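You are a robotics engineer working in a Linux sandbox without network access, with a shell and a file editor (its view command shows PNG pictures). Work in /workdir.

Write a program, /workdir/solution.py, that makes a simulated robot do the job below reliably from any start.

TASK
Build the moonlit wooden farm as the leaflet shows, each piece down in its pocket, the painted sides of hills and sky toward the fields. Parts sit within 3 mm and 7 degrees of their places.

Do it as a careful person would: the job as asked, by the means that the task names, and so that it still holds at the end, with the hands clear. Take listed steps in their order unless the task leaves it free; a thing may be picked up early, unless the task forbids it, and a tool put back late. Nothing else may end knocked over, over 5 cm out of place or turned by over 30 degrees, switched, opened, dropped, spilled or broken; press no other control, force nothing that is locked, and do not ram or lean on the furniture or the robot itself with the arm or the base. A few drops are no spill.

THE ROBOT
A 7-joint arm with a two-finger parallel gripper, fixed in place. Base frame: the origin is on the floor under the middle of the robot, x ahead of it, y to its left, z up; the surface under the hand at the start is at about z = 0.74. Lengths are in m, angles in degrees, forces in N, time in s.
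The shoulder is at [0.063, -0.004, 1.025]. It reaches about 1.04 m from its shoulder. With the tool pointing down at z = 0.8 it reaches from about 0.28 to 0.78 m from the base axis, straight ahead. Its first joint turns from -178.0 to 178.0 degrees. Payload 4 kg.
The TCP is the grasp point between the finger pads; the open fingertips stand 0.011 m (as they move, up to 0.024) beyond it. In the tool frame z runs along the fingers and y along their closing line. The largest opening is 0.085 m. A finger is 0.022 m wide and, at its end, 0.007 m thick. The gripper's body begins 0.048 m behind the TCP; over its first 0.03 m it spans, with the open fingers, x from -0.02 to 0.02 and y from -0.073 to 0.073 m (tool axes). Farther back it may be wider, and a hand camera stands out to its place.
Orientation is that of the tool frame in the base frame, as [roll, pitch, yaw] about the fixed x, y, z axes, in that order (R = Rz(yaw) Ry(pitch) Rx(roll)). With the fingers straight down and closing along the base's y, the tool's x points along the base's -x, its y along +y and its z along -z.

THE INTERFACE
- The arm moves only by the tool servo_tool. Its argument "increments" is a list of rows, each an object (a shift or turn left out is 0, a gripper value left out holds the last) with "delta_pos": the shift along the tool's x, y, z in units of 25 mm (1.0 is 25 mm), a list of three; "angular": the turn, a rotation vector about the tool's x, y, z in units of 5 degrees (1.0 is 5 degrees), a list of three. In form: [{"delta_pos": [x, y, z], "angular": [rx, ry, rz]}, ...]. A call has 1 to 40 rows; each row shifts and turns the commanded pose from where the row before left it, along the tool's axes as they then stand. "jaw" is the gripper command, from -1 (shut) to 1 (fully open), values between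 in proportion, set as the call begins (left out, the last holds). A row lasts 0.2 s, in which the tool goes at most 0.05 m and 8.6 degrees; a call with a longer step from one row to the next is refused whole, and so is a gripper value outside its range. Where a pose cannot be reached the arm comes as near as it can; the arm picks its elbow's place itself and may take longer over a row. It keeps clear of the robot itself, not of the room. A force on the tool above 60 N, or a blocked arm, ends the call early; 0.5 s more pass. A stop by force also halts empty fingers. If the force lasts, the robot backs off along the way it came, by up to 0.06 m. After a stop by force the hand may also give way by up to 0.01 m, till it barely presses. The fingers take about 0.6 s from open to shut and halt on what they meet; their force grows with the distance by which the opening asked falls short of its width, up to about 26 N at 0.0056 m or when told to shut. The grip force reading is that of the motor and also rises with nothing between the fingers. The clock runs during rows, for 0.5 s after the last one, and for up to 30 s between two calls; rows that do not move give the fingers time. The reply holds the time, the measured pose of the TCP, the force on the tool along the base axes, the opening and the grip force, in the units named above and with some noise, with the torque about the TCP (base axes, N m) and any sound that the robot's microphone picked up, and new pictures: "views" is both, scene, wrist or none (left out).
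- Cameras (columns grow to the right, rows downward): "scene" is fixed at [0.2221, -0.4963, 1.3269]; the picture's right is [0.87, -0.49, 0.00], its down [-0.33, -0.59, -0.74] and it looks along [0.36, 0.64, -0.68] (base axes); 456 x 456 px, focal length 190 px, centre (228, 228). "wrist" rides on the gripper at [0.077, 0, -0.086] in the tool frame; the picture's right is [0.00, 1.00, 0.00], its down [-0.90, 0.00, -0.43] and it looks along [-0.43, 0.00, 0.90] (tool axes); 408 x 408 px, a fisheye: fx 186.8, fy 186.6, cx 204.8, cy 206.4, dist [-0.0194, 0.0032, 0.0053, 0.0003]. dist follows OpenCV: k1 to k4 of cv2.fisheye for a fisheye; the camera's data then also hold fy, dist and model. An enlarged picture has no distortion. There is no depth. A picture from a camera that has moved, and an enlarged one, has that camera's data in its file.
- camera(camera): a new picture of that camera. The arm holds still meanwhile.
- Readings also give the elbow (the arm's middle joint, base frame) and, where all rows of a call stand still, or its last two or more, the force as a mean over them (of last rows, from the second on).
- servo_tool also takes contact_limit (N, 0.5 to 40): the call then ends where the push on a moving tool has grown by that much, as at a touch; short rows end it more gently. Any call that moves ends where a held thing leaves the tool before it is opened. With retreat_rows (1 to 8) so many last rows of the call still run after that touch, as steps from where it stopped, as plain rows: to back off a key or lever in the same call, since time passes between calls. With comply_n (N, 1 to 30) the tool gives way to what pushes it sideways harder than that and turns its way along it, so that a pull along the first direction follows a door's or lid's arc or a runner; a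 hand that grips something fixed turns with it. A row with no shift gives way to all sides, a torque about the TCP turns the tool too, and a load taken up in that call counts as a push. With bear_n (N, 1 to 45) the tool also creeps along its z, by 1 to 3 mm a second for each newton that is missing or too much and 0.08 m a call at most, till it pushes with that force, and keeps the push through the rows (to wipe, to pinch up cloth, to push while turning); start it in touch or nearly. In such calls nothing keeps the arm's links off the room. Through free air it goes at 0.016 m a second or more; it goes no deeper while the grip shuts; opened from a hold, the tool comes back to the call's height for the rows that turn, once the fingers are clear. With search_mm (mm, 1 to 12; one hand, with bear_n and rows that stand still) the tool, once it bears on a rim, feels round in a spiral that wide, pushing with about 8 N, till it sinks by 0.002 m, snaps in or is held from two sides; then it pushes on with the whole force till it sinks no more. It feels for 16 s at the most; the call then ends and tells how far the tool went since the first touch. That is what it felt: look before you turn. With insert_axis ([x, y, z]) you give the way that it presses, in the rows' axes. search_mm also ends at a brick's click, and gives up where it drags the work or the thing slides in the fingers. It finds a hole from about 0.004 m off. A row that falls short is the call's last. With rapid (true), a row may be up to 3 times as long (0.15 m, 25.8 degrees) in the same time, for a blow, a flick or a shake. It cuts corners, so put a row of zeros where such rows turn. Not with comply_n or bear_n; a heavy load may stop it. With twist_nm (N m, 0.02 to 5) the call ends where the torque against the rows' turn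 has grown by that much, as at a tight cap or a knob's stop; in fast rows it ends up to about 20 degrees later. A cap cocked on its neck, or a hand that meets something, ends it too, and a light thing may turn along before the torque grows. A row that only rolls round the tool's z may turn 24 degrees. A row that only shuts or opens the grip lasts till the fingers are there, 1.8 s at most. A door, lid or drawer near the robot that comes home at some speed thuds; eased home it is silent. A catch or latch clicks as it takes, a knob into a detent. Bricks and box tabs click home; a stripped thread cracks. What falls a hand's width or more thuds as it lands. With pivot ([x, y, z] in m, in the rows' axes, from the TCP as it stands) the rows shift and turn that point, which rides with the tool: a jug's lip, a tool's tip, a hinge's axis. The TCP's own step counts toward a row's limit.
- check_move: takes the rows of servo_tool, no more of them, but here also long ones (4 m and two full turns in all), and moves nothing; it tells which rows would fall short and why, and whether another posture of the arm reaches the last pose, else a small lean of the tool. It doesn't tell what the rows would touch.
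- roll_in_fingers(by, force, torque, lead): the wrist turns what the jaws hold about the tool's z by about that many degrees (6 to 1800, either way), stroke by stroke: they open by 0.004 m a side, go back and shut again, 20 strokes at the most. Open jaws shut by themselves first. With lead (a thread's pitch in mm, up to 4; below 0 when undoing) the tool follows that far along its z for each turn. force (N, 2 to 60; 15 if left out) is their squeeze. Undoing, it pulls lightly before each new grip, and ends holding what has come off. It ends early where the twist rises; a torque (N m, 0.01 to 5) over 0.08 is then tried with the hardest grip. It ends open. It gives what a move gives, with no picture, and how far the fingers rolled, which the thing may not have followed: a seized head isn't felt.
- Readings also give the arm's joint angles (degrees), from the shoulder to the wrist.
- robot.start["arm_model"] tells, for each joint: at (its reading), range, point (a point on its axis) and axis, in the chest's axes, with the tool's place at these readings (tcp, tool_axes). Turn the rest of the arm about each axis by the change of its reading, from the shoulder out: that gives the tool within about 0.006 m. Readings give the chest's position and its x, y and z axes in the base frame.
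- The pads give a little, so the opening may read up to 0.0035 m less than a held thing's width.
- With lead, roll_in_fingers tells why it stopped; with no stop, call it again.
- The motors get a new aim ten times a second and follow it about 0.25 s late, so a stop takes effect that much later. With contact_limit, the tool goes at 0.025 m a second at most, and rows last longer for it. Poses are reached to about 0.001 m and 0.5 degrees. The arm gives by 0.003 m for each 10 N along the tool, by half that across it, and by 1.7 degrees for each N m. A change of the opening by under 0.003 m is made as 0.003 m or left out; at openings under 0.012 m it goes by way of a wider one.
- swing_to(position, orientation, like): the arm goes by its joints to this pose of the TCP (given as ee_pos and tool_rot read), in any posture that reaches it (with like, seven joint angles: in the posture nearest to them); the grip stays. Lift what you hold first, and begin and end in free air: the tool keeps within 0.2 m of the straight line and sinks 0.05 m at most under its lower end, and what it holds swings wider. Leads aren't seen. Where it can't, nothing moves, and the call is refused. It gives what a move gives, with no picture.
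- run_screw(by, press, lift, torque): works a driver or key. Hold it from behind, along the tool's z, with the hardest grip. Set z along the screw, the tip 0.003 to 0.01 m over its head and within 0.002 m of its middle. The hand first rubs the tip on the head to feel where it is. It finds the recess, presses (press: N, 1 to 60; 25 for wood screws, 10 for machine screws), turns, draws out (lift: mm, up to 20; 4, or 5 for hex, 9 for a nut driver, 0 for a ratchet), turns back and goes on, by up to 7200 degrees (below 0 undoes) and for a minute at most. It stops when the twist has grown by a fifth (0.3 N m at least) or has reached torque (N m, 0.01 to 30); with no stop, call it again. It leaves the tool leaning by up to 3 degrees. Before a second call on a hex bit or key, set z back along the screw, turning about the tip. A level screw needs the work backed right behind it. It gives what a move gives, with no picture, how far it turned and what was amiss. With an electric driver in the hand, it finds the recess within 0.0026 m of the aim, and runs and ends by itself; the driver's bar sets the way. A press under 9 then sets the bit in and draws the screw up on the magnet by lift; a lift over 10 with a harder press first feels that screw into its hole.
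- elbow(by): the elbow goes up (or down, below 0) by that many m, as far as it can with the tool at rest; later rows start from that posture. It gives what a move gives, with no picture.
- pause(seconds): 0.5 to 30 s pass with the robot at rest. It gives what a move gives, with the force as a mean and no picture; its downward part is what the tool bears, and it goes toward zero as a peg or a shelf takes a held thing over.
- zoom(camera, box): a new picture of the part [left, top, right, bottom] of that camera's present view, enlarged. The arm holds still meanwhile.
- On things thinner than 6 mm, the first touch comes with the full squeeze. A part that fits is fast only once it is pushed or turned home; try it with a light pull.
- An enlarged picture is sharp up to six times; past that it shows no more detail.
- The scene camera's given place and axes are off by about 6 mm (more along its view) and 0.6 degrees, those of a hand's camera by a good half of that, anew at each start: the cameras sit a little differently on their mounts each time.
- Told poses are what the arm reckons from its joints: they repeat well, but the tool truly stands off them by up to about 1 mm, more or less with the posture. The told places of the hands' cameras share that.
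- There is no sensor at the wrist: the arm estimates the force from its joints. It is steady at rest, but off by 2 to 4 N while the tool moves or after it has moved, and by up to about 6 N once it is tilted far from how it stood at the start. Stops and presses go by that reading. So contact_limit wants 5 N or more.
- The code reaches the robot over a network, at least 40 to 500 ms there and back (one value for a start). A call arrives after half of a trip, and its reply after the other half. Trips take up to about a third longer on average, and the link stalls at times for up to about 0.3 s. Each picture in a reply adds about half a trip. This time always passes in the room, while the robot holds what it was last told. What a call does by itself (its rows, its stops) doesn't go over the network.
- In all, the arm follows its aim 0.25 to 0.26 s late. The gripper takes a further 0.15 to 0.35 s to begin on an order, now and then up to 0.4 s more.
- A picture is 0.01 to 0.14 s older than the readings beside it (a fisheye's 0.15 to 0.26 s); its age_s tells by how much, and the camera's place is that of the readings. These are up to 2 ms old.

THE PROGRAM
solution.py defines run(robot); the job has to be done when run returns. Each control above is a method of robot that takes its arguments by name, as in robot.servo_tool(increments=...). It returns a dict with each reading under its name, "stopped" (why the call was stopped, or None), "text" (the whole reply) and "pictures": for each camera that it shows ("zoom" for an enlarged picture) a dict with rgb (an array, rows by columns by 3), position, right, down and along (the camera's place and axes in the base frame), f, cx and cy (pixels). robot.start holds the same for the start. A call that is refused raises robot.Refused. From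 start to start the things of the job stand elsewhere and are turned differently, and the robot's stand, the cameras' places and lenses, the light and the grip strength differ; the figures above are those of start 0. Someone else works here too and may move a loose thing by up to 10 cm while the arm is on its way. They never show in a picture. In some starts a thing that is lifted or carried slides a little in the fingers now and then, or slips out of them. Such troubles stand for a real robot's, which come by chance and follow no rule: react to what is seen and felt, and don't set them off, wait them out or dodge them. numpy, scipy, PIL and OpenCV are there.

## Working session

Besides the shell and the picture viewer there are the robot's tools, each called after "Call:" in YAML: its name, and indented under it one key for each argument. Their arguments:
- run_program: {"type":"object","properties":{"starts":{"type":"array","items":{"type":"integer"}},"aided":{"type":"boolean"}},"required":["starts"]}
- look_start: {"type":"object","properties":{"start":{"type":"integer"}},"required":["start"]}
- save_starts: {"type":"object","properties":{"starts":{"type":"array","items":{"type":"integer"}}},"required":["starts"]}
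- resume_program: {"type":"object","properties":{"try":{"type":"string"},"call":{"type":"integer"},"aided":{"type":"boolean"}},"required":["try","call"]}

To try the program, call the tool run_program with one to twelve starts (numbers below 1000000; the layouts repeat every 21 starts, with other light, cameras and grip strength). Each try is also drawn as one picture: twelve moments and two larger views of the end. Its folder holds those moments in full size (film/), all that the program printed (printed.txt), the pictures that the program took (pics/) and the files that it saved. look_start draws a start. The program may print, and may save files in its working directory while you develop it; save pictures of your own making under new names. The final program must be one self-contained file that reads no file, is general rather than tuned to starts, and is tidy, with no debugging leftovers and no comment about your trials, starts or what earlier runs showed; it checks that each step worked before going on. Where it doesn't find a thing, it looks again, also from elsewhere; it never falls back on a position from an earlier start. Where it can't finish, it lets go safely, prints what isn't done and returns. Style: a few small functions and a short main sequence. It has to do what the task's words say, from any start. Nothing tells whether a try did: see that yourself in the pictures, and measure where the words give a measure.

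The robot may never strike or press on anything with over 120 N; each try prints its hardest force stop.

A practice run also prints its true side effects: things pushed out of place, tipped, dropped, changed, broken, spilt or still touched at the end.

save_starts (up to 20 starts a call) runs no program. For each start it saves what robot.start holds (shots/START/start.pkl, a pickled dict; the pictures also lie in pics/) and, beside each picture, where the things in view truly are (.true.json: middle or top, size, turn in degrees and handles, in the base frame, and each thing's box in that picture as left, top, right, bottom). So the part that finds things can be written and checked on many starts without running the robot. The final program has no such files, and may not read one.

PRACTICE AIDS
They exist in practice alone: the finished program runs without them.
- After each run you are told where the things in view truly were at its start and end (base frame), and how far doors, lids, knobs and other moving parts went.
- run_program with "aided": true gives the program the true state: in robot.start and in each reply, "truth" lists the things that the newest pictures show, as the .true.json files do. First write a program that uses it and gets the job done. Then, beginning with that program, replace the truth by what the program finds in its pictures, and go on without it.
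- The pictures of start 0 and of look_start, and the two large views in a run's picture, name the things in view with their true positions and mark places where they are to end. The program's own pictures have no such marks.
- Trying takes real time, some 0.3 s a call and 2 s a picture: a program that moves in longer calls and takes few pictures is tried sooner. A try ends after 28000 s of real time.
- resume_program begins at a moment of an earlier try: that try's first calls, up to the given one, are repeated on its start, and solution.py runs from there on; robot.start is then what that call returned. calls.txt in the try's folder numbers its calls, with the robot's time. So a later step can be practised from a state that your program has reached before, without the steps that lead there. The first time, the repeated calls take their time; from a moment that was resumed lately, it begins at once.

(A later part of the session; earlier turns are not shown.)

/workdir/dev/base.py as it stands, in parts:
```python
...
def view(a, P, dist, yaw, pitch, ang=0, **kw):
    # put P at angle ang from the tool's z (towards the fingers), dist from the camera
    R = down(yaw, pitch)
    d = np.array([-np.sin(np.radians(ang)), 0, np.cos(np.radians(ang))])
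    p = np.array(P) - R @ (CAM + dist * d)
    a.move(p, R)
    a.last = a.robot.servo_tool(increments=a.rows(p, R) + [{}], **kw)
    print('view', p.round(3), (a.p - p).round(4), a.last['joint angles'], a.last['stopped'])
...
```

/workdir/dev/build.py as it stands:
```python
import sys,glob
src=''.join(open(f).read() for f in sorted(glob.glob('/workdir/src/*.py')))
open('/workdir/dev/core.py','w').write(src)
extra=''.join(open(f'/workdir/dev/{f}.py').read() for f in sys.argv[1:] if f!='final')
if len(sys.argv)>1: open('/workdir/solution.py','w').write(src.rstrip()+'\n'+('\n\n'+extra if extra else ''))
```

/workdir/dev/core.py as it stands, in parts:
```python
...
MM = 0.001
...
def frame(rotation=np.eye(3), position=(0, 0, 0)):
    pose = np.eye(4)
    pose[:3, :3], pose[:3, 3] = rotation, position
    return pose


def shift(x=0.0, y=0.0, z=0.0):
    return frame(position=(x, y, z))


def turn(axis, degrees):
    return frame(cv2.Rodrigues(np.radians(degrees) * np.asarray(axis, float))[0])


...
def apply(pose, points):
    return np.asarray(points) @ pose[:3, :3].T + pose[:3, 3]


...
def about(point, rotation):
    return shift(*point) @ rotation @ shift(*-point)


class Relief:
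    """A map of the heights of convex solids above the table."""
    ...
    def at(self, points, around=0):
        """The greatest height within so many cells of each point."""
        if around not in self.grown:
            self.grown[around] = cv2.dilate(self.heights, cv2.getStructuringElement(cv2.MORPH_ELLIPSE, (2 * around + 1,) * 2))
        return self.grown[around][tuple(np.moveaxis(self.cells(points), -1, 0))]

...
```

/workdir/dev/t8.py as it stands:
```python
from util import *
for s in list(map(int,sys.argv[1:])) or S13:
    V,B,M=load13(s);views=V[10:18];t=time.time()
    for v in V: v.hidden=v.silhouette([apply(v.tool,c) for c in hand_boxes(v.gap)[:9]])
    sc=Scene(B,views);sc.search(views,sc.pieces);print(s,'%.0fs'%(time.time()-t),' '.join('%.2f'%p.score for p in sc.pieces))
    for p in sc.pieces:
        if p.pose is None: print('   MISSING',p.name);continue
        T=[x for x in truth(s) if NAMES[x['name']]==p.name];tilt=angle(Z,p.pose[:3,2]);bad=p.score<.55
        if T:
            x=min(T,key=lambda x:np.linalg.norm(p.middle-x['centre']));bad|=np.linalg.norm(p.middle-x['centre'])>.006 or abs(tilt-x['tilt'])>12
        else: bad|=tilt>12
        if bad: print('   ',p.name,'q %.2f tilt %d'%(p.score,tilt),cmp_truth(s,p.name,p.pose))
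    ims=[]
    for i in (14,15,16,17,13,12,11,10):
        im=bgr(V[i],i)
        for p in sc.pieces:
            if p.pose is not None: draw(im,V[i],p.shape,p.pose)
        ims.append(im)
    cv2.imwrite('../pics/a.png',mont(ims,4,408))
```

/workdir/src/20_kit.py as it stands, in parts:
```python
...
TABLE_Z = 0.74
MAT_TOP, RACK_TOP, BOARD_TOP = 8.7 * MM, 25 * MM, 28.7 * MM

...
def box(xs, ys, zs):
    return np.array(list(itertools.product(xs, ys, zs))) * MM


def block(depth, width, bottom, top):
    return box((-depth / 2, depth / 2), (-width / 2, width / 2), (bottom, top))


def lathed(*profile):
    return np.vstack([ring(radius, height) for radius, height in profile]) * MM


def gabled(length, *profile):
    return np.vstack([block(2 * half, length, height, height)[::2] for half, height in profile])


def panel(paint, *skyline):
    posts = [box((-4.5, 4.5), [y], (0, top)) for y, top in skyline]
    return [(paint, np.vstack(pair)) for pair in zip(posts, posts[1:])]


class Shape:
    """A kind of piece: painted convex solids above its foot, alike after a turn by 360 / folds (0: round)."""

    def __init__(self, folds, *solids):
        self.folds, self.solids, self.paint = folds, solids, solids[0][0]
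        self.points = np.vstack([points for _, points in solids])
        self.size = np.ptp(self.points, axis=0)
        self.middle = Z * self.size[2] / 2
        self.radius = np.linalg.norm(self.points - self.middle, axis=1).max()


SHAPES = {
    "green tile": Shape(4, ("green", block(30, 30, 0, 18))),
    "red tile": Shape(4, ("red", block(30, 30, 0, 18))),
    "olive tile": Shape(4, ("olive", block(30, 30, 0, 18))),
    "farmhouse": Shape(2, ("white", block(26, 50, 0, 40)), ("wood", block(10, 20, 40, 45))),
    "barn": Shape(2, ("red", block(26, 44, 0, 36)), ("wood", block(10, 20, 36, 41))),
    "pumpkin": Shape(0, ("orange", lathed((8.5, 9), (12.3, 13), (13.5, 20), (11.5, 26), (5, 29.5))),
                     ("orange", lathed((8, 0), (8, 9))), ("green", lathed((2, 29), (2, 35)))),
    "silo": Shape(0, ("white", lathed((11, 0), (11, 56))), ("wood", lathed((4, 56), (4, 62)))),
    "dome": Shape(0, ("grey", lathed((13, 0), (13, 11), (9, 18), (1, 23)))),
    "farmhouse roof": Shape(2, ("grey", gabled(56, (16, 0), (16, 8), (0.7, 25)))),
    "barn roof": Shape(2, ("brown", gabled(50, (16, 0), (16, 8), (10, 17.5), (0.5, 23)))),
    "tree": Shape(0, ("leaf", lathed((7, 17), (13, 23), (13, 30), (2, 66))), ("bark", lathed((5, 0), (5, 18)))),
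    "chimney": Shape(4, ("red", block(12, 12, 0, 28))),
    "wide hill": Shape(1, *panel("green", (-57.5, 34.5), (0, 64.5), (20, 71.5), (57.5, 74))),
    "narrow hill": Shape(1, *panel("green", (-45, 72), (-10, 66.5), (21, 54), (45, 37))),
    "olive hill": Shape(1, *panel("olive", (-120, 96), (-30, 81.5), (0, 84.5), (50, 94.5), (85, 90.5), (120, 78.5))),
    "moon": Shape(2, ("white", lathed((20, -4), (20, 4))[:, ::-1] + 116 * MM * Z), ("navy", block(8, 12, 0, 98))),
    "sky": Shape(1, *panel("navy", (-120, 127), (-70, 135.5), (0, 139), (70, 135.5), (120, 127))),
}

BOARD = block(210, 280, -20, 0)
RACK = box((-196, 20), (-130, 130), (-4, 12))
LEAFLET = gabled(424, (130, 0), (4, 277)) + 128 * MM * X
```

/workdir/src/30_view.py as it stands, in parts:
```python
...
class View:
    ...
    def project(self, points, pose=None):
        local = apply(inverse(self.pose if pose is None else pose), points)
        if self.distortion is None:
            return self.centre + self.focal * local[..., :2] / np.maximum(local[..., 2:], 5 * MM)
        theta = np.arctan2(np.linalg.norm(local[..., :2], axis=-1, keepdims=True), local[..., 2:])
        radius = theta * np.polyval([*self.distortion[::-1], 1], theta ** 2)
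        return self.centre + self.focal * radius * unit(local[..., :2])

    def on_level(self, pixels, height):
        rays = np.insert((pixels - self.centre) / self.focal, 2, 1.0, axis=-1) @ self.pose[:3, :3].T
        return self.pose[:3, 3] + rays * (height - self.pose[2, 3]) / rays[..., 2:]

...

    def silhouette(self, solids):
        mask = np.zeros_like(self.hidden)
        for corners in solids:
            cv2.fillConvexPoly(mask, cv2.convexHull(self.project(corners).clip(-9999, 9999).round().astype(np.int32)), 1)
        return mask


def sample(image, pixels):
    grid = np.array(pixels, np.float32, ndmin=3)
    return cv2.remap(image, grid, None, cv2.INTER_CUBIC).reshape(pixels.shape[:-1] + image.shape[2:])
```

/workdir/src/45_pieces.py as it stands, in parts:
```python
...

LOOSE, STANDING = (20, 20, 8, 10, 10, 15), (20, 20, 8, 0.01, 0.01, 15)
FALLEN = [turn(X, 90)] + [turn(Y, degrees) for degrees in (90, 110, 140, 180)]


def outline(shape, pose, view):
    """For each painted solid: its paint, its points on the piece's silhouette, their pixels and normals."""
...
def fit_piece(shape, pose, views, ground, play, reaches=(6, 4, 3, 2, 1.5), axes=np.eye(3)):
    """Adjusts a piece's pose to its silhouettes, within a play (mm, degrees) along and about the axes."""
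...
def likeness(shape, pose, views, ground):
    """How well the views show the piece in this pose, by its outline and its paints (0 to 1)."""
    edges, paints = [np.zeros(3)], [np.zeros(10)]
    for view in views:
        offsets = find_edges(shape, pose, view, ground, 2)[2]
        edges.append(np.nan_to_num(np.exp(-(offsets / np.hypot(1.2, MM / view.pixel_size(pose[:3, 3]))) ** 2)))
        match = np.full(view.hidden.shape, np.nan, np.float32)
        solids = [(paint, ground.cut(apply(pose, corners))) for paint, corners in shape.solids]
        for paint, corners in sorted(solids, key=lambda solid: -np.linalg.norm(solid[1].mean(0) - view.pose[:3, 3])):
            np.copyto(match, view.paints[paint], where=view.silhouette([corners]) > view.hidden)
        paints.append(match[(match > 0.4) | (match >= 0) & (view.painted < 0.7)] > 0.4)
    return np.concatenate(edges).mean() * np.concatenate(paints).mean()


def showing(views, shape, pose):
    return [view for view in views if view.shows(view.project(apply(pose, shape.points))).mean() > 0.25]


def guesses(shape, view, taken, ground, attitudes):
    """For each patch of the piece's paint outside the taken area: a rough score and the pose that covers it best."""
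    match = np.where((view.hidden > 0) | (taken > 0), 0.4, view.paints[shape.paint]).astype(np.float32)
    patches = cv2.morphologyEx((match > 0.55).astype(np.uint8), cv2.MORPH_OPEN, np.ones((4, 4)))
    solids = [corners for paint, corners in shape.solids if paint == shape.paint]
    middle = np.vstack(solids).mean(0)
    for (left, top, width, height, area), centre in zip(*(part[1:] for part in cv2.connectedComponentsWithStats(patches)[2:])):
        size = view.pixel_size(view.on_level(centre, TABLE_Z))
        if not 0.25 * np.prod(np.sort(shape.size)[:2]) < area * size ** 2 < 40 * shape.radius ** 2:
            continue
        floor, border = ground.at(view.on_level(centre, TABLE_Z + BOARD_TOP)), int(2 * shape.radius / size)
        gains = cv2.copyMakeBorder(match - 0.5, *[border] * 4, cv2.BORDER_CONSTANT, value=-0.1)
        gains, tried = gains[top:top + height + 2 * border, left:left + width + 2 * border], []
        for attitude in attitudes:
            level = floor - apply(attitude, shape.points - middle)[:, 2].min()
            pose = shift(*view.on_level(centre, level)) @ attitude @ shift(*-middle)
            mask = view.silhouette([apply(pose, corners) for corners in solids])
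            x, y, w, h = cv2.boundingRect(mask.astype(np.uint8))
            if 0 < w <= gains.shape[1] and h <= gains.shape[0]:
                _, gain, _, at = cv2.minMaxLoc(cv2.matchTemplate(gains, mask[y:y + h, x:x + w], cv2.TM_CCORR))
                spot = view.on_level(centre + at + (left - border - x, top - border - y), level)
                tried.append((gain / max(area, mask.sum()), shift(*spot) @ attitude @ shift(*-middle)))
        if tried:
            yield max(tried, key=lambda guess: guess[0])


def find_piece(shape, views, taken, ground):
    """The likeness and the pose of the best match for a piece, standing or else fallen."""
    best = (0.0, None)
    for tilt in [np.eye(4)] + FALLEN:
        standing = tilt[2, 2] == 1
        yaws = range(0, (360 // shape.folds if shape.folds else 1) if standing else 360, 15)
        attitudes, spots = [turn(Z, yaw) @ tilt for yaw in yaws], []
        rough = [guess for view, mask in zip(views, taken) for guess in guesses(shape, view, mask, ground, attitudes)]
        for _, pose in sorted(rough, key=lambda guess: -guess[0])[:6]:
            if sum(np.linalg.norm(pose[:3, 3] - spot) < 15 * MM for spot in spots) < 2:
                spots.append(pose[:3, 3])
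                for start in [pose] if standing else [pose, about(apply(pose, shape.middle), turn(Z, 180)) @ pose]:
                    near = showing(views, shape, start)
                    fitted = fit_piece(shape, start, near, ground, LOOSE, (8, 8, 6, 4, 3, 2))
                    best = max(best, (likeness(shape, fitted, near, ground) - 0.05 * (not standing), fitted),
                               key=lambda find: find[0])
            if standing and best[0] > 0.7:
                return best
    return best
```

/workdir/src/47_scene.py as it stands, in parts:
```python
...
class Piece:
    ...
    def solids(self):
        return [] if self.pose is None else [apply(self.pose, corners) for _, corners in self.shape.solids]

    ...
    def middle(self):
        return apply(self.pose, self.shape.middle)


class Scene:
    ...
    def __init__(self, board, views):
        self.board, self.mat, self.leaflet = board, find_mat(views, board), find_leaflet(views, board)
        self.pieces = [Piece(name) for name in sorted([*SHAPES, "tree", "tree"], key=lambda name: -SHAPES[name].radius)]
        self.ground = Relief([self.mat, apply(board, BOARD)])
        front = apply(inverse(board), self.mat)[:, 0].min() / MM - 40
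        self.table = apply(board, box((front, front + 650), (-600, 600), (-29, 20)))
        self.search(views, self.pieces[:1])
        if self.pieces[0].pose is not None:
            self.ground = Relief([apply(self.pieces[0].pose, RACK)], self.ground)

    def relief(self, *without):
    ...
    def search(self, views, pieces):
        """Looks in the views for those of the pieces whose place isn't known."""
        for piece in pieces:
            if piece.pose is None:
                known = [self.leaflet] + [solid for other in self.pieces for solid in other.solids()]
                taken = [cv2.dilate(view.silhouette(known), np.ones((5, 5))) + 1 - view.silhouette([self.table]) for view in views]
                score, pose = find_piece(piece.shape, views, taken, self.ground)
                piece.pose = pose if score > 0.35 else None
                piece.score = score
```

View /workdir/pics/a.png

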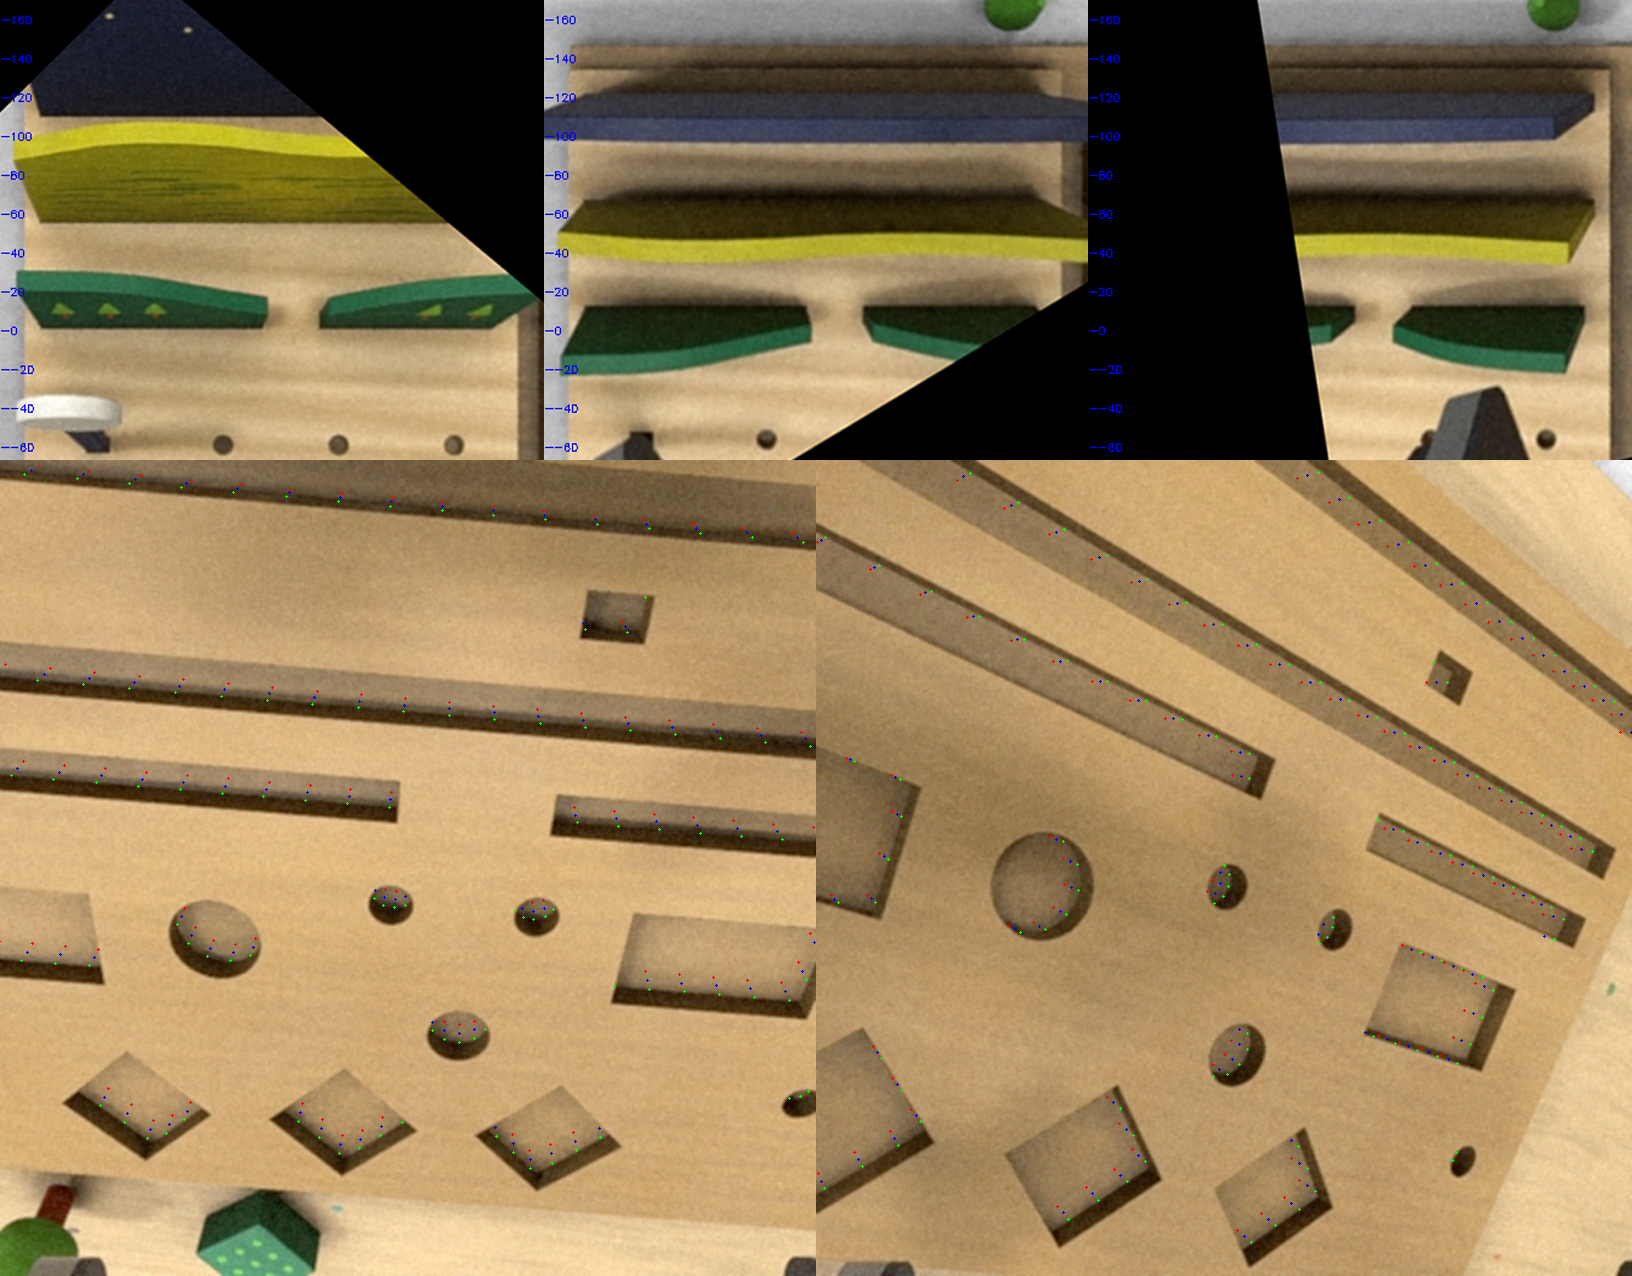

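```bash
cd /workdir && python3 - <<'EOF'
s=open('src/20_kit.py').read()
a=s.index('class Shape');b=s.index('BOARD = block')
s=s[:a]+'''class Shape:
    """A kind of piece, as painted convex solids above its foot.

    It looks alike after a turn by 360 / folds (0: round), sinks so far into its pocket,
    and can lie at these tilts about its y axis.
    """

    def __init__(self, *solids, folds, sink, tilts):
        self.solids, self.paint, self.folds, self.sink = solids, solids[0][0], folds, sink * MM
        self.rests = [turn(Y, tilt) for tilt in (0, *tilts)] + [turn(X, 90)] * (folds == 2 and sink < 10)
        self.points = np.vstack([points for _, points in solids])
        self.size = np.ptp(self.points, axis=0)
        self.middle = Z * self.size[2] / 2
        self.radius = np.linalg.norm(self.points - self.middle, axis=1).max()


def panel(paint, *skyline):
    posts = [box((-4.5, 4.5), [y], (0, top)) for y, top in skyline]
    return Shape(*[(paint, np.vstack(pair)) for pair in zip(posts, posts[1:])], folds=1, sink=10, tilts=(90, -90))


SHAPES = {
    **{f"{paint} tile": Shape((paint, block(30, 30, 0, 18)), folds=4, sink=8, tilts=[90]) for paint in ("green", "red", "olive")},
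    "farmhouse": Shape(("white", block(26, 50, 0, 40)), ("wood", block(10, 20, 40, 45)), folds=2, sink=8, tilts=(90, 180)),
    "barn": Shape(("red", block(26, 44, 0, 36)), ("wood", block(10, 20, 36, 41)), folds=2, sink=8, tilts=(90, 180)),
    "pumpkin": Shape(("orange", lathed((8.5, 9), (12.3, 13), (13.5, 20), (11.5, 26), (5, 29.5))),
                     ("orange", lathed((8, 0), (8, 9))), ("green", lathed((2, 29), (2, 35))), folds=0, sink=8, tilts=[80]),
    "silo": Shape(("white", lathed((11, 0), (11, 56))), ("wood", lathed((4, 56), (4, 62))), folds=0, sink=8, tilts=[90]),
    "dome": Shape(("grey", lathed((13, 0), (13, 11), (9, 18), (1, 23))), folds=0, sink=6, tilts=(90, 120)),
    "farmhouse roof": Shape(("grey", gabled(56, (16, 0), (16, 8), (0.7, 25))), folds=2, sink=5, tilts=[132]),
    "barn roof": Shape(("brown", gabled(50, (16, 0), (16, 8), (10, 17.5), (0.5, 23))), folds=2, sink=5, tilts=(122, 150)),
    "tree": Shape(("leaf", lathed((7, 17), (13, 23), (13, 30), (2, 66))), ("bark", lathed((5, 0), (5, 18))),
                  folds=0, sink=10, tilts=[107]),
    "chimney": Shape(("red", block(12, 12, 0, 28)), folds=4, sink=13, tilts=[90]),
    "wide hill": panel("green", (-57.5, 34.5), (0, 64.5), (20, 71.5), (57.5, 74)),
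    "narrow hill": panel("green", (-45, 72), (-10, 66.5), (21, 54), (45, 37)),
    "olive hill": panel("olive", (-120, 96), (-30, 81.5), (0, 84.5), (50, 94.5), (85, 90.5), (120, 78.5)),
    "moon": Shape(("white", lathed((20, -4), (20, 4))[:, ::-1] + 116 * MM * Z), ("navy", block(8, 12, 0, 98)),
                  folds=2, sink=10, tilts=[90]),
    "sky": panel("navy", (-120, 127), (-70, 135.5), (0, 139), (70, 135.5), (120, 127)),
}

'''+s[b:]
a=s.index('def panel');b=s.index('class Shape');s=s[:a]+s[b:]
s=s.replace('25 * MM, 28.7','22.7 * MM, 28.7').replace('(-130, 130), (-4, 12))','(-130, 130), (-14, 0))')
open('src/20_kit.py','w').write(s)

s=open('src/45_pieces.py').read()
s=s.replace('''LOOSE, STANDING = (20, 20, 8, 10, 10, 15), (20, 20, 8, 0.01, 0.01, 15)
FALLEN = [turn(X, 90)] + [turn(Y, degrees) for degrees in (90, 110, 140, 180)]


''','')
a=s.index('def find_piece')
s=s[:a]+'''def fit_resting(shape, pose, views, ground, lean):
    """The likeness and pose of a piece that rests on something, leaning by up to about so many degrees."""
    views = showing(views, shape, pose)
    pose = fit_piece(shape, pose, views, ground, (20, 20, 5, lean, lean, 15), (8, 8, 5, 3))
    corners = apply(pose, shape.points)
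    levels = np.unique(ground.at(corners))
    if pose[2, 2] > 0.99 and levels[0] > TABLE_Z + 2 * MAT_TOP:
        levels = np.r_[levels, levels - shape.sink]
    gap = min(corners[:, 2].min() - levels, key=abs)
    if gap < 5 * MM:
        pose = shift(z=-gap) @ pose
    pose = fit_piece(shape, pose, views, ground, (20, 20, 0.4, lean, lean, 15), (4, 2, 1.5))
    return likeness(shape, pose, views, ground), pose


def find_piece(shape, views, taken, ground, enough=1.0):
    """The likeness and the pose of the best match for a piece; standing counts as likelier than fallen or leaning."""
    best = (0.0, None)
    for fallen, rest in enumerate(shape.rests):
        attitudes = [turn(Z, yaw) @ rest for yaw in range(0, 360 if fallen else 360 // (shape.folds or 360), 15)]
        rough = [guess for view, mask in zip(views, taken) for guess in guesses(shape, view, mask, ground, attitudes)]
        for _, pose in sorted(rough, key=lambda guess: -guess[0])[:4]:
            flips = (0, 180) if fallen or shape.folds == 1 else [0]
            for flip, lean in itertools.product(flips, (0.01, 10)):
                score, fitted = fit_resting(shape, about(apply(pose, shape.middle), turn(Z, flip)) @ pose, views, ground, lean)
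                best = max(best, (score - 0.04 * bool(fallen) - 0.005 * lean, fitted), key=lambda find: find[0])
            if best[0] > enough:
                return best
    return best


'''
s=s.replace('''np.copyto(match, view.paints[paint], where''','''np.copyto(match, view.paints[paint], where''')
open('src/45_pieces.py','w').write(s)
s=open('src/47_scene.py').read()
s=s.replace('''        if self.pieces[0].pose is not None:
            self.ground = Relief([apply(self.pieces[0].pose, RACK)], self.ground)
''','''        sky = self.pieces[0]
        if sky.pose is not None:
            self.ground = Relief([apply(frame(board[:3, :3], (*sky.middle[:2], TABLE_Z + RACK_TOP)), RACK)], self.ground)
            sky.pose = None
''').replace("taken, self.ground)","taken, self.ground, 0.75)")
open('src/47_scene.py','w').write(s)
EOF
python3 dev/build.py; cd dev; OMP_NUM_THREADS=1 python3 t8.py
```

```text
0 14s 0.93 0.28 0.79 0.58 0.77 0.79 0.76 0.76 0.73 0.72 0.78 0.72 0.81 0.74 0.78 0.77 0.65 0.85 0.48
   MISSING olive hill
    moon q 0.58 tilt 0 err [-1.9  0.   9.1] tilt 0
    tree q 0.73 tilt 0 err [212.8 -31.  -12.3] tilt 0
    chimney q 0.48 tilt 89 err [-0.   1.9  0.2] tilt 90
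1 14s 0.88 0.24 0.81 0.61 0.71 0.85 0.83 0.79 0.74 0.68 0.74 0.80 0.86 0.86 0.66 0.72 0.78 0.84 0.74
   MISSING olive hill
    silo q 0.74 tilt 89 
2 14s 0.91 0.22 0.81 0.64 0.74 0.85 0.88 0.77 0.74 0.70 0.78 0.56 0.81 0.72 0.71 0.78 0.78 0.77 0.72
   MISSING olive hill
4 19s 0.79 0.83 0.74 0.54 0.68 0.69 0.81 0.65 0.70 0.65 0.84 0.76 0.76 0.66 0.75 0.78 0.74 0.84 0.54
    sky q 0.79 tilt 0 err [-0.6  0.1  9.4] tilt 0
    moon q 0.54 tilt 0 err [-2.6 -1.5  9.3] tilt 0
    chimney q 0.54 tilt 0 err [-0.6  1.6 -0.1] tilt 0
7 14s 0.93 0.84 0.82 0.68 0.74 0.80 0.81 0.77 0.78 0.78 0.87 0.73 0.72 0.71 0.73 0.75 0.80 0.85 0.47
    tree q 0.78 tilt 0 err [222.7 -55.4 -12.9] tilt 0
    chimney q 0.47 tilt 90 err [-0.2 -0.6 -0.3] tilt 90
8 13s 0.82 0.72 0.85 0.64 0.78 0.78 0.86 0.77 0.79 0.74 0.86 0.70 0.85 0.78 0.77 0.75 0.78 0.64 0.69
    sky q 0.82 tilt 0 err [-0.8 -0.7  7.5] tilt 0
    dome q 0.64 tilt 119 
10 16s 0.80 0.84 0.78 0.62 0.73 0.79 0.82 0.76 0.75 0.67 0.74 0.71 0.76 0.70 0.74 0.70 0.57 0.73 0.65
    sky q 0.80 tilt 0 err [-1.1 -0.6  9.3] tilt 0
    pumpkin q 0.57 tilt 79 
13 12s 0.78 0.25 0.85 0.51 0.80 0.71 0.91 0.78 0.78 0.77 0.81 0.76 0.87 0.76 0.77 0.64 0.80 0.86 0.75
    sky q 0.78 tilt 0 err [ 1.1 -1.4  9.3] tilt 0
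   MISSING olive hill
    moon q 0.51 tilt 0 err [-1.1 -0.3  9.5] tilt 0
14 12s 0.89 0.78 0.81 0.64 0.70 0.74 0.92 0.76 0.80 0.74 0.69 0.83 0.86 0.71 0.85 0.73 0.72 0.75 0.66
    silo q 0.69 tilt 90 
15 17s 0.91 0.33 0.80 0.67 0.71 0.74 0.66 0.76 0.74 0.74 0.80 0.72 0.81 0.72 0.82 0.62 0.79 0.82 0.73
   MISSING olive hill
```

```bash
cd /workdir && python3 - <<'EOF'
s=open('src/30_view.py').read()
a=s.index('    def silhouette');b=s.index('def sample')
s=s[:a]+'''    def silhouette(self, solids):
        return filled(self.hidden.shape, [self.project(corners) for corners in solids])


def filled(size, polygons):
    mask = np.zeros(size, np.float32)
    for pixels in polygons:
        cv2.fillConvexPoly(mask, cv2.convexHull(pixels.clip(-9999, 9999).round().astype(np.int32)), 1)
    return mask


'''+s[b:]
open('src/30_view.py','w').write(s)
s=open('src/45_pieces.py').read()
a=s.index('            mask = view.silhouette([apply(pose, corners)');b=s.index('        if tried:')
s=s[:a]+'''            polygons = [view.project(apply(pose, corners)) for corners in solids]
            corner, extent = np.vstack(polygons).min(0), np.ptp(np.vstack(polygons), axis=0).astype(int) + 1
            mask = filled(np.minimum(extent[::-1], gains.shape), [pixels - corner for pixels in polygons])
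            _, gain, _, at = cv2.minMaxLoc(cv2.matchTemplate(gains, mask, cv2.TM_CCORR))
            spot = view.on_level(centre - corner + at + (left - border, top - border), level)
            tried.append((gain / max(area, mask.sum()), shift(*spot) @ attitude @ shift(*-middle)))
        yield max(tried, key=lambda guess: guess[0])


'''+s[s.index('def fit_resting'):]
a=s.index('    levels = np.unique');b=s.index('def find_piece')
s=s[:a]+'''    gaps = corners[:, 2].min() - np.unique(ground.at(corners))
    if pose[2, 2] > 0.99 and ground.at(pose[:3, 3]) > TABLE_Z + 2 * MAT_TOP:
        gaps = np.r_[gaps, gaps[-1] + shape.sink]
    poses = [fit_piece(shape, shift(z=-gap) @ pose, views, ground, (20, 20, 0.4, lean, lean, 15), (5, 3, 1.5))
             for gap in [*gaps[gaps < 14 * MM]] + [0] * int(gaps[-1] > 5 * MM)]
    return max(((likeness(shape, pose, views, ground), pose) for pose in poses), key=lambda find: find[0])


'''+s[b:]
open('src/45_pieces.py','w').write(s)
EOF
python3 dev/build.py; cd dev; OMP_NUM_THREADS=1 python3 t8.py 0 1 2 4 7 > /tmp/o1 & OMP_NUM_THREADS=1 python3 t8.py 8 10 13 14 15 >/tmp/o2; wait; cat /tmp/o1 /tmp/o2
```

```text
0 46s 0.93 0.86 0.79 0.73 0.77 0.79 0.74 0.76 0.73 0.72 0.78 0.72 0.85 0.74 0.78 0.77 0.65 0.85 0.48
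    tree q 0.73 tilt 0 err [212.8 -31.  -12.3] tilt 0
    barn roof q 0.85 tilt 0 err [-1.3  0.1 -8.5] tilt 0
    chimney q 0.48 tilt 89 err [-0.   1.9  0.2] tilt 90
1 52s 0.88 0.76 0.81 0.68 0.71 0.85 0.83 0.79 0.74 0.68 0.74 0.80 0.86 0.86 0.66 0.72 0.78 0.84 0.74
    silo q 0.74 tilt 89 
2 34s 0.91 0.77 0.81 0.68 0.74 0.85 0.88 0.77 0.73 0.70 0.78 0.56 0.81 0.72 0.72 0.78 0.78 0.77 0.72
4 107s 0.85 0.83 0.74 0.72 0.68 0.69 0.81 0.69 0.65 0.64 0.83 0.76 0.76 0.66 0.75 0.78 0.75 0.84 0.54
    chimney q 0.54 tilt 0 err [-0.6  1.6 -0.1] tilt 0
7 37s 0.93 0.83 0.82 0.73 0.74 0.80 0.81 0.78 0.78 0.78 0.86 0.73 0.72 0.71 0.73 0.75 0.80 0.85 0.47
    tree q 0.78 tilt 0 err [222.7 -55.4 -12.9] tilt 0
    chimney q 0.47 tilt 90 err [-0.2 -0.6 -0.3] tilt 90
8 17s 0.91 0.82 0.84 0.68 0.77 0.77 0.86 0.79 0.79 0.74 0.85 0.70 0.85 0.78 0.76 0.75 0.78 0.64 0.69
    dome q 0.64 tilt 119 
10 60s 0.89 0.82 0.78 0.62 0.73 0.79 0.82 0.76 0.76 0.67 0.74 0.71 0.76 0.70 0.74 0.70 0.57 0.73 0.65
    pumpkin q 0.57 tilt 79 
13 19s 0.93 0.88 0.85 0.71 0.80 0.71 0.91 0.79 0.78 0.77 0.81 0.76 0.87 0.76 0.77 0.64 0.80 0.86 0.75
14 36s 0.89 0.78 0.81 0.70 0.70 0.74 0.92 0.75 0.80 0.74 0.67 0.87 0.86 0.72 0.85 0.73 0.73 0.75 0.66
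    silo q 0.67 tilt 89 
    barn q 0.87 tilt 0 err [-1.3 -0.2 -8.5] tilt 0
15 51s 0.91 0.74 0.79 0.67 0.70 0.74 0.67 0.76 0.74 0.74 0.79 0.72 0.81 0.72 0.82 0.62 0.79 0.82 0.72
    farmhouse roof q 0.67 tilt 0 err [0.9 1.8 1.9] tilt 14
```

```bash
cd /workdir/dev; OMP_NUM_THREADS=1 python3 -m cProfile -s tottime t8.py 4 | head -20
```

```text
4 136s 0.85 0.83 0.74 0.72 0.68 0.69 0.81 0.69 0.65 0.64 0.83 0.76 0.76 0.66 0.75 0.78 0.75 0.84 0.54
    chimney q 0.54 tilt 0 err [-0.6  1.6 -0.1] tilt 0
         69789739 function calls (69671038 primitive calls) in 138.067 seconds

   Ordered by: internal time

   ncalls  tottime  percall  cumtime  percall filename:lineno(function)
    72408   15.784    0.000   88.793    0.001 core.py:396(find_edges)
   794757   10.748    0.000   10.748    0.000 {remap}
   226831   10.315    0.000   46.750    0.000 core.py:374(outline)
  2146610    7.565    0.000    7.565    0.000 {method 'reduce' of 'numpy.ufunc' objects}
  1514998    6.661    0.000    6.872    0.000 core.py:43(apply)
     4855    6.293    0.001   33.000    0.007 core.py:440(likeness)
   542569    5.681    0.000    8.021    0.000 _index_tricks_impl.py:344(__getitem__)
     5187    4.527    0.001   97.389    0.019 core.py:416(fit_piece)
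   438485    4.330    0.000   10.146    0.000 core.py:219(project)
     4401    3.955    0.001    3.955    0.001 {matchTemplate}
   886281    3.396    0.000    6.760    0.000 core.py:39(inverse)
  1866477    3.222    0.000    4.381    0.000 _twodim_base_impl.py:176(eye)
   332240    3.049    0.000    6.129    0.000 core.py:234(shows)
```

```bash
cd /workdir && python3 - <<'EOF'
s=open('src/45_pieces.py').read()
s=s.replace("    gaps = corners[:, 2].min() - np.unique(ground.at(corners))\n","    levels = np.sort(ground.at(corners))\n    gaps = corners[:, 2].min() - levels[np.diff(levels, prepend=0) > 3 * MM]\n")
open('src/45_pieces.py','w').write(s)
s=open('src/47_scene.py').read().replace("0.75)","0.7)")
open('src/47_scene.py','w').write(s)
EOF
python3 dev/build.py; cd dev; OMP_NUM_THREADS=1 python3 t8.py 4 1; cat exp1.py | tail -40; tail -5 ../runs/012_start0/out.txt 2>/dev/null | cut -c1-600
```

```text
4 16s 0.85 0.84 0.74 0.72 0.68 0.69 0.81 0.69 0.65 0.64 0.83 0.76 0.76 0.66 0.75 0.78 0.74 0.84 0.54
    chimney q 0.54 tilt 0 err [-0.6  1.6 -0.1] tilt 0
1 7s 0.88 0.77 0.81 0.68 0.71 0.85 0.83 0.74 0.79 0.68 0.74 0.80 0.86 0.86 0.66 0.72 0.78 0.84 0.73
    silo q 0.74 tilt 89 
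def run(robot):
    arm = Arm(robot); eye = Eye(arm)
    def swing(T):
        arm.state = robot.swing_to(position=T[:3, 3].tolist(), orientation=Rotation.from_matrix(T[:3, :3]).as_euler('xyz', degrees=True).tolist(), like=arm.posture(T).tolist())
        arm.aim = T; print('swing', arm.state['time'], arm.state['joint angles'], apart(arm.aim, arm.pose))
    def roll(tw):
        c = arm.coordinates(arm.aim); c[6] = tw; swing(arm.pose_at(c)); arm.move(rest=1)
    def go(T, **k):
        if abs(arm.coordinates(T)[6] - arm.coordinates(arm.aim)[6]) > 5: roll(arm.coordinates(T)[6])
        return arm.move(T, **k)
    board = shift(.475, .047, .768); views = []
    go(arm.pose_at(np.r_[board[:3, 3] + .2 * Z, 0, 0, 0, 150]))
    go(arm.pose_at(np.r_[board[:3, 3] + .09 * Z, 0, 0, 0, 150]), rest=2)
    for tw in (150, 50, -50, -150):
        roll(tw); views.append(eye.zoom(board[:3, 3] + arm.pose[:3, 0] * .02, .06))
    for off in ((0, .12, .22), (0, -.12, .22), (.1, 0, .2), (-.03, 0, .2)):
        go(arm.pose_at(np.r_[board[:3, 3] + off, 0, 0, 0, 0]) if off[1] else eye.vantage(board[:3,3], np.array(off)*1.2, 0), rest=3); views.append(eye.zoom(board[:3, 3], .1)); print(arm.state['joint angles'])
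    board, eye.mount, sh = fit_board(views, board, nudge([-2.7, -1, -2.5, 0, 0, 0]), [.005, .004, .002, .001, .001], [10, 10, 10, .01, .01, 3], [5, 5, 5, .5, .5, .5])
    print('CAL', sh, board[:3, 3] * 1000, np.degrees(np.arctan2(board[1, 0], board[0, 0])), eye.mount[:3, 3] * 1000, Rotation.from_matrix(eye.mount[:3, :3]).as_rotvec(degrees=True))
    G = shift(0, 0, .018 + .0236 - .008) @ DOWN
    T = shift(.3365, .184, .748) @ turn(Z, -1) @ G
    go(shift(z=.15) @ T); go(shift(z=.03) @ T, jaw=.05); go(T, pace=.01); print(arm.grip(0), arm.state['text'])
    go(shift(z=.05) @ T)
    P = board @ shift(-.07, -.045, 0) @ turn(Z, 45) @ G
    def st(tag): print(tag, arm.state['time'], (inverse(P) @ arm.pose)[:3, 3] * 1000, arm.state['wrist_force'], arm.state['torque'], arm.state['finger_gap'], arm.state['stopped'])
    go(shift(z=.03) @ P)
    for off in ((0, 0), (1, 0), (-1, 0), (0, 1), (0, -1), (1.7, 0), (-1.7, 0), (0, 1.7), (0, -1.7), (3, 2)):
        Q = P @ shift(off[0] * MM, off[1] * MM)
        go(shift(z=.004) @ Q, rest=2, pace=.01); st(f'--- {off}')
        eye.zoom(apply(arm.pose, (0, 0, .025)), .03)
        go(shift(z=-.003) @ Q, pace=.002, rest=2); st('in3')
        if off != (3, 2): go(shift(z=.004) @ Q, pace=.003)
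    go(shift(z=.001) @ Q, pace=.003)
    arm.move(rest=3, bear_n=8, search_mm=5); st('search'); print(arm.state['text'])
    eye.zoom(apply(arm.pose, (0, 0, .025)), .03)
    arm.grip(.04); st('open'); go(shift(z=.05) @ arm.aim, views='wrist')
    print([t for t in arm.state['truth'] if 'olive f' in t['name'] or 'plank' in t['name']])
    c = arm.coordinates(arm.aim); c[6] = -90; c[2] = .95; arm.move(arm.pose_at(c)); print(arm.state['time'], arm.state['joint angles'])
    arm.state = robot.elbow(by=.3); print(arm.state['text'])
    dump(board=board, mount=eye.mount)
joint angles: [36.5, 13.8, 44.2, 113.7, -11.6, 56.7, -76.1]
elbow: [0.1489, 0.0571, 1.4318]
out of reach, approached as far as the arm can: row 1
chest position: [-0.0, -0.0001, 1.0248]
chest axes: [[1.0, 0.0, 0.0], [0.0, 1.0, 0.0], [0.0, 0.0, 1.0]]
```

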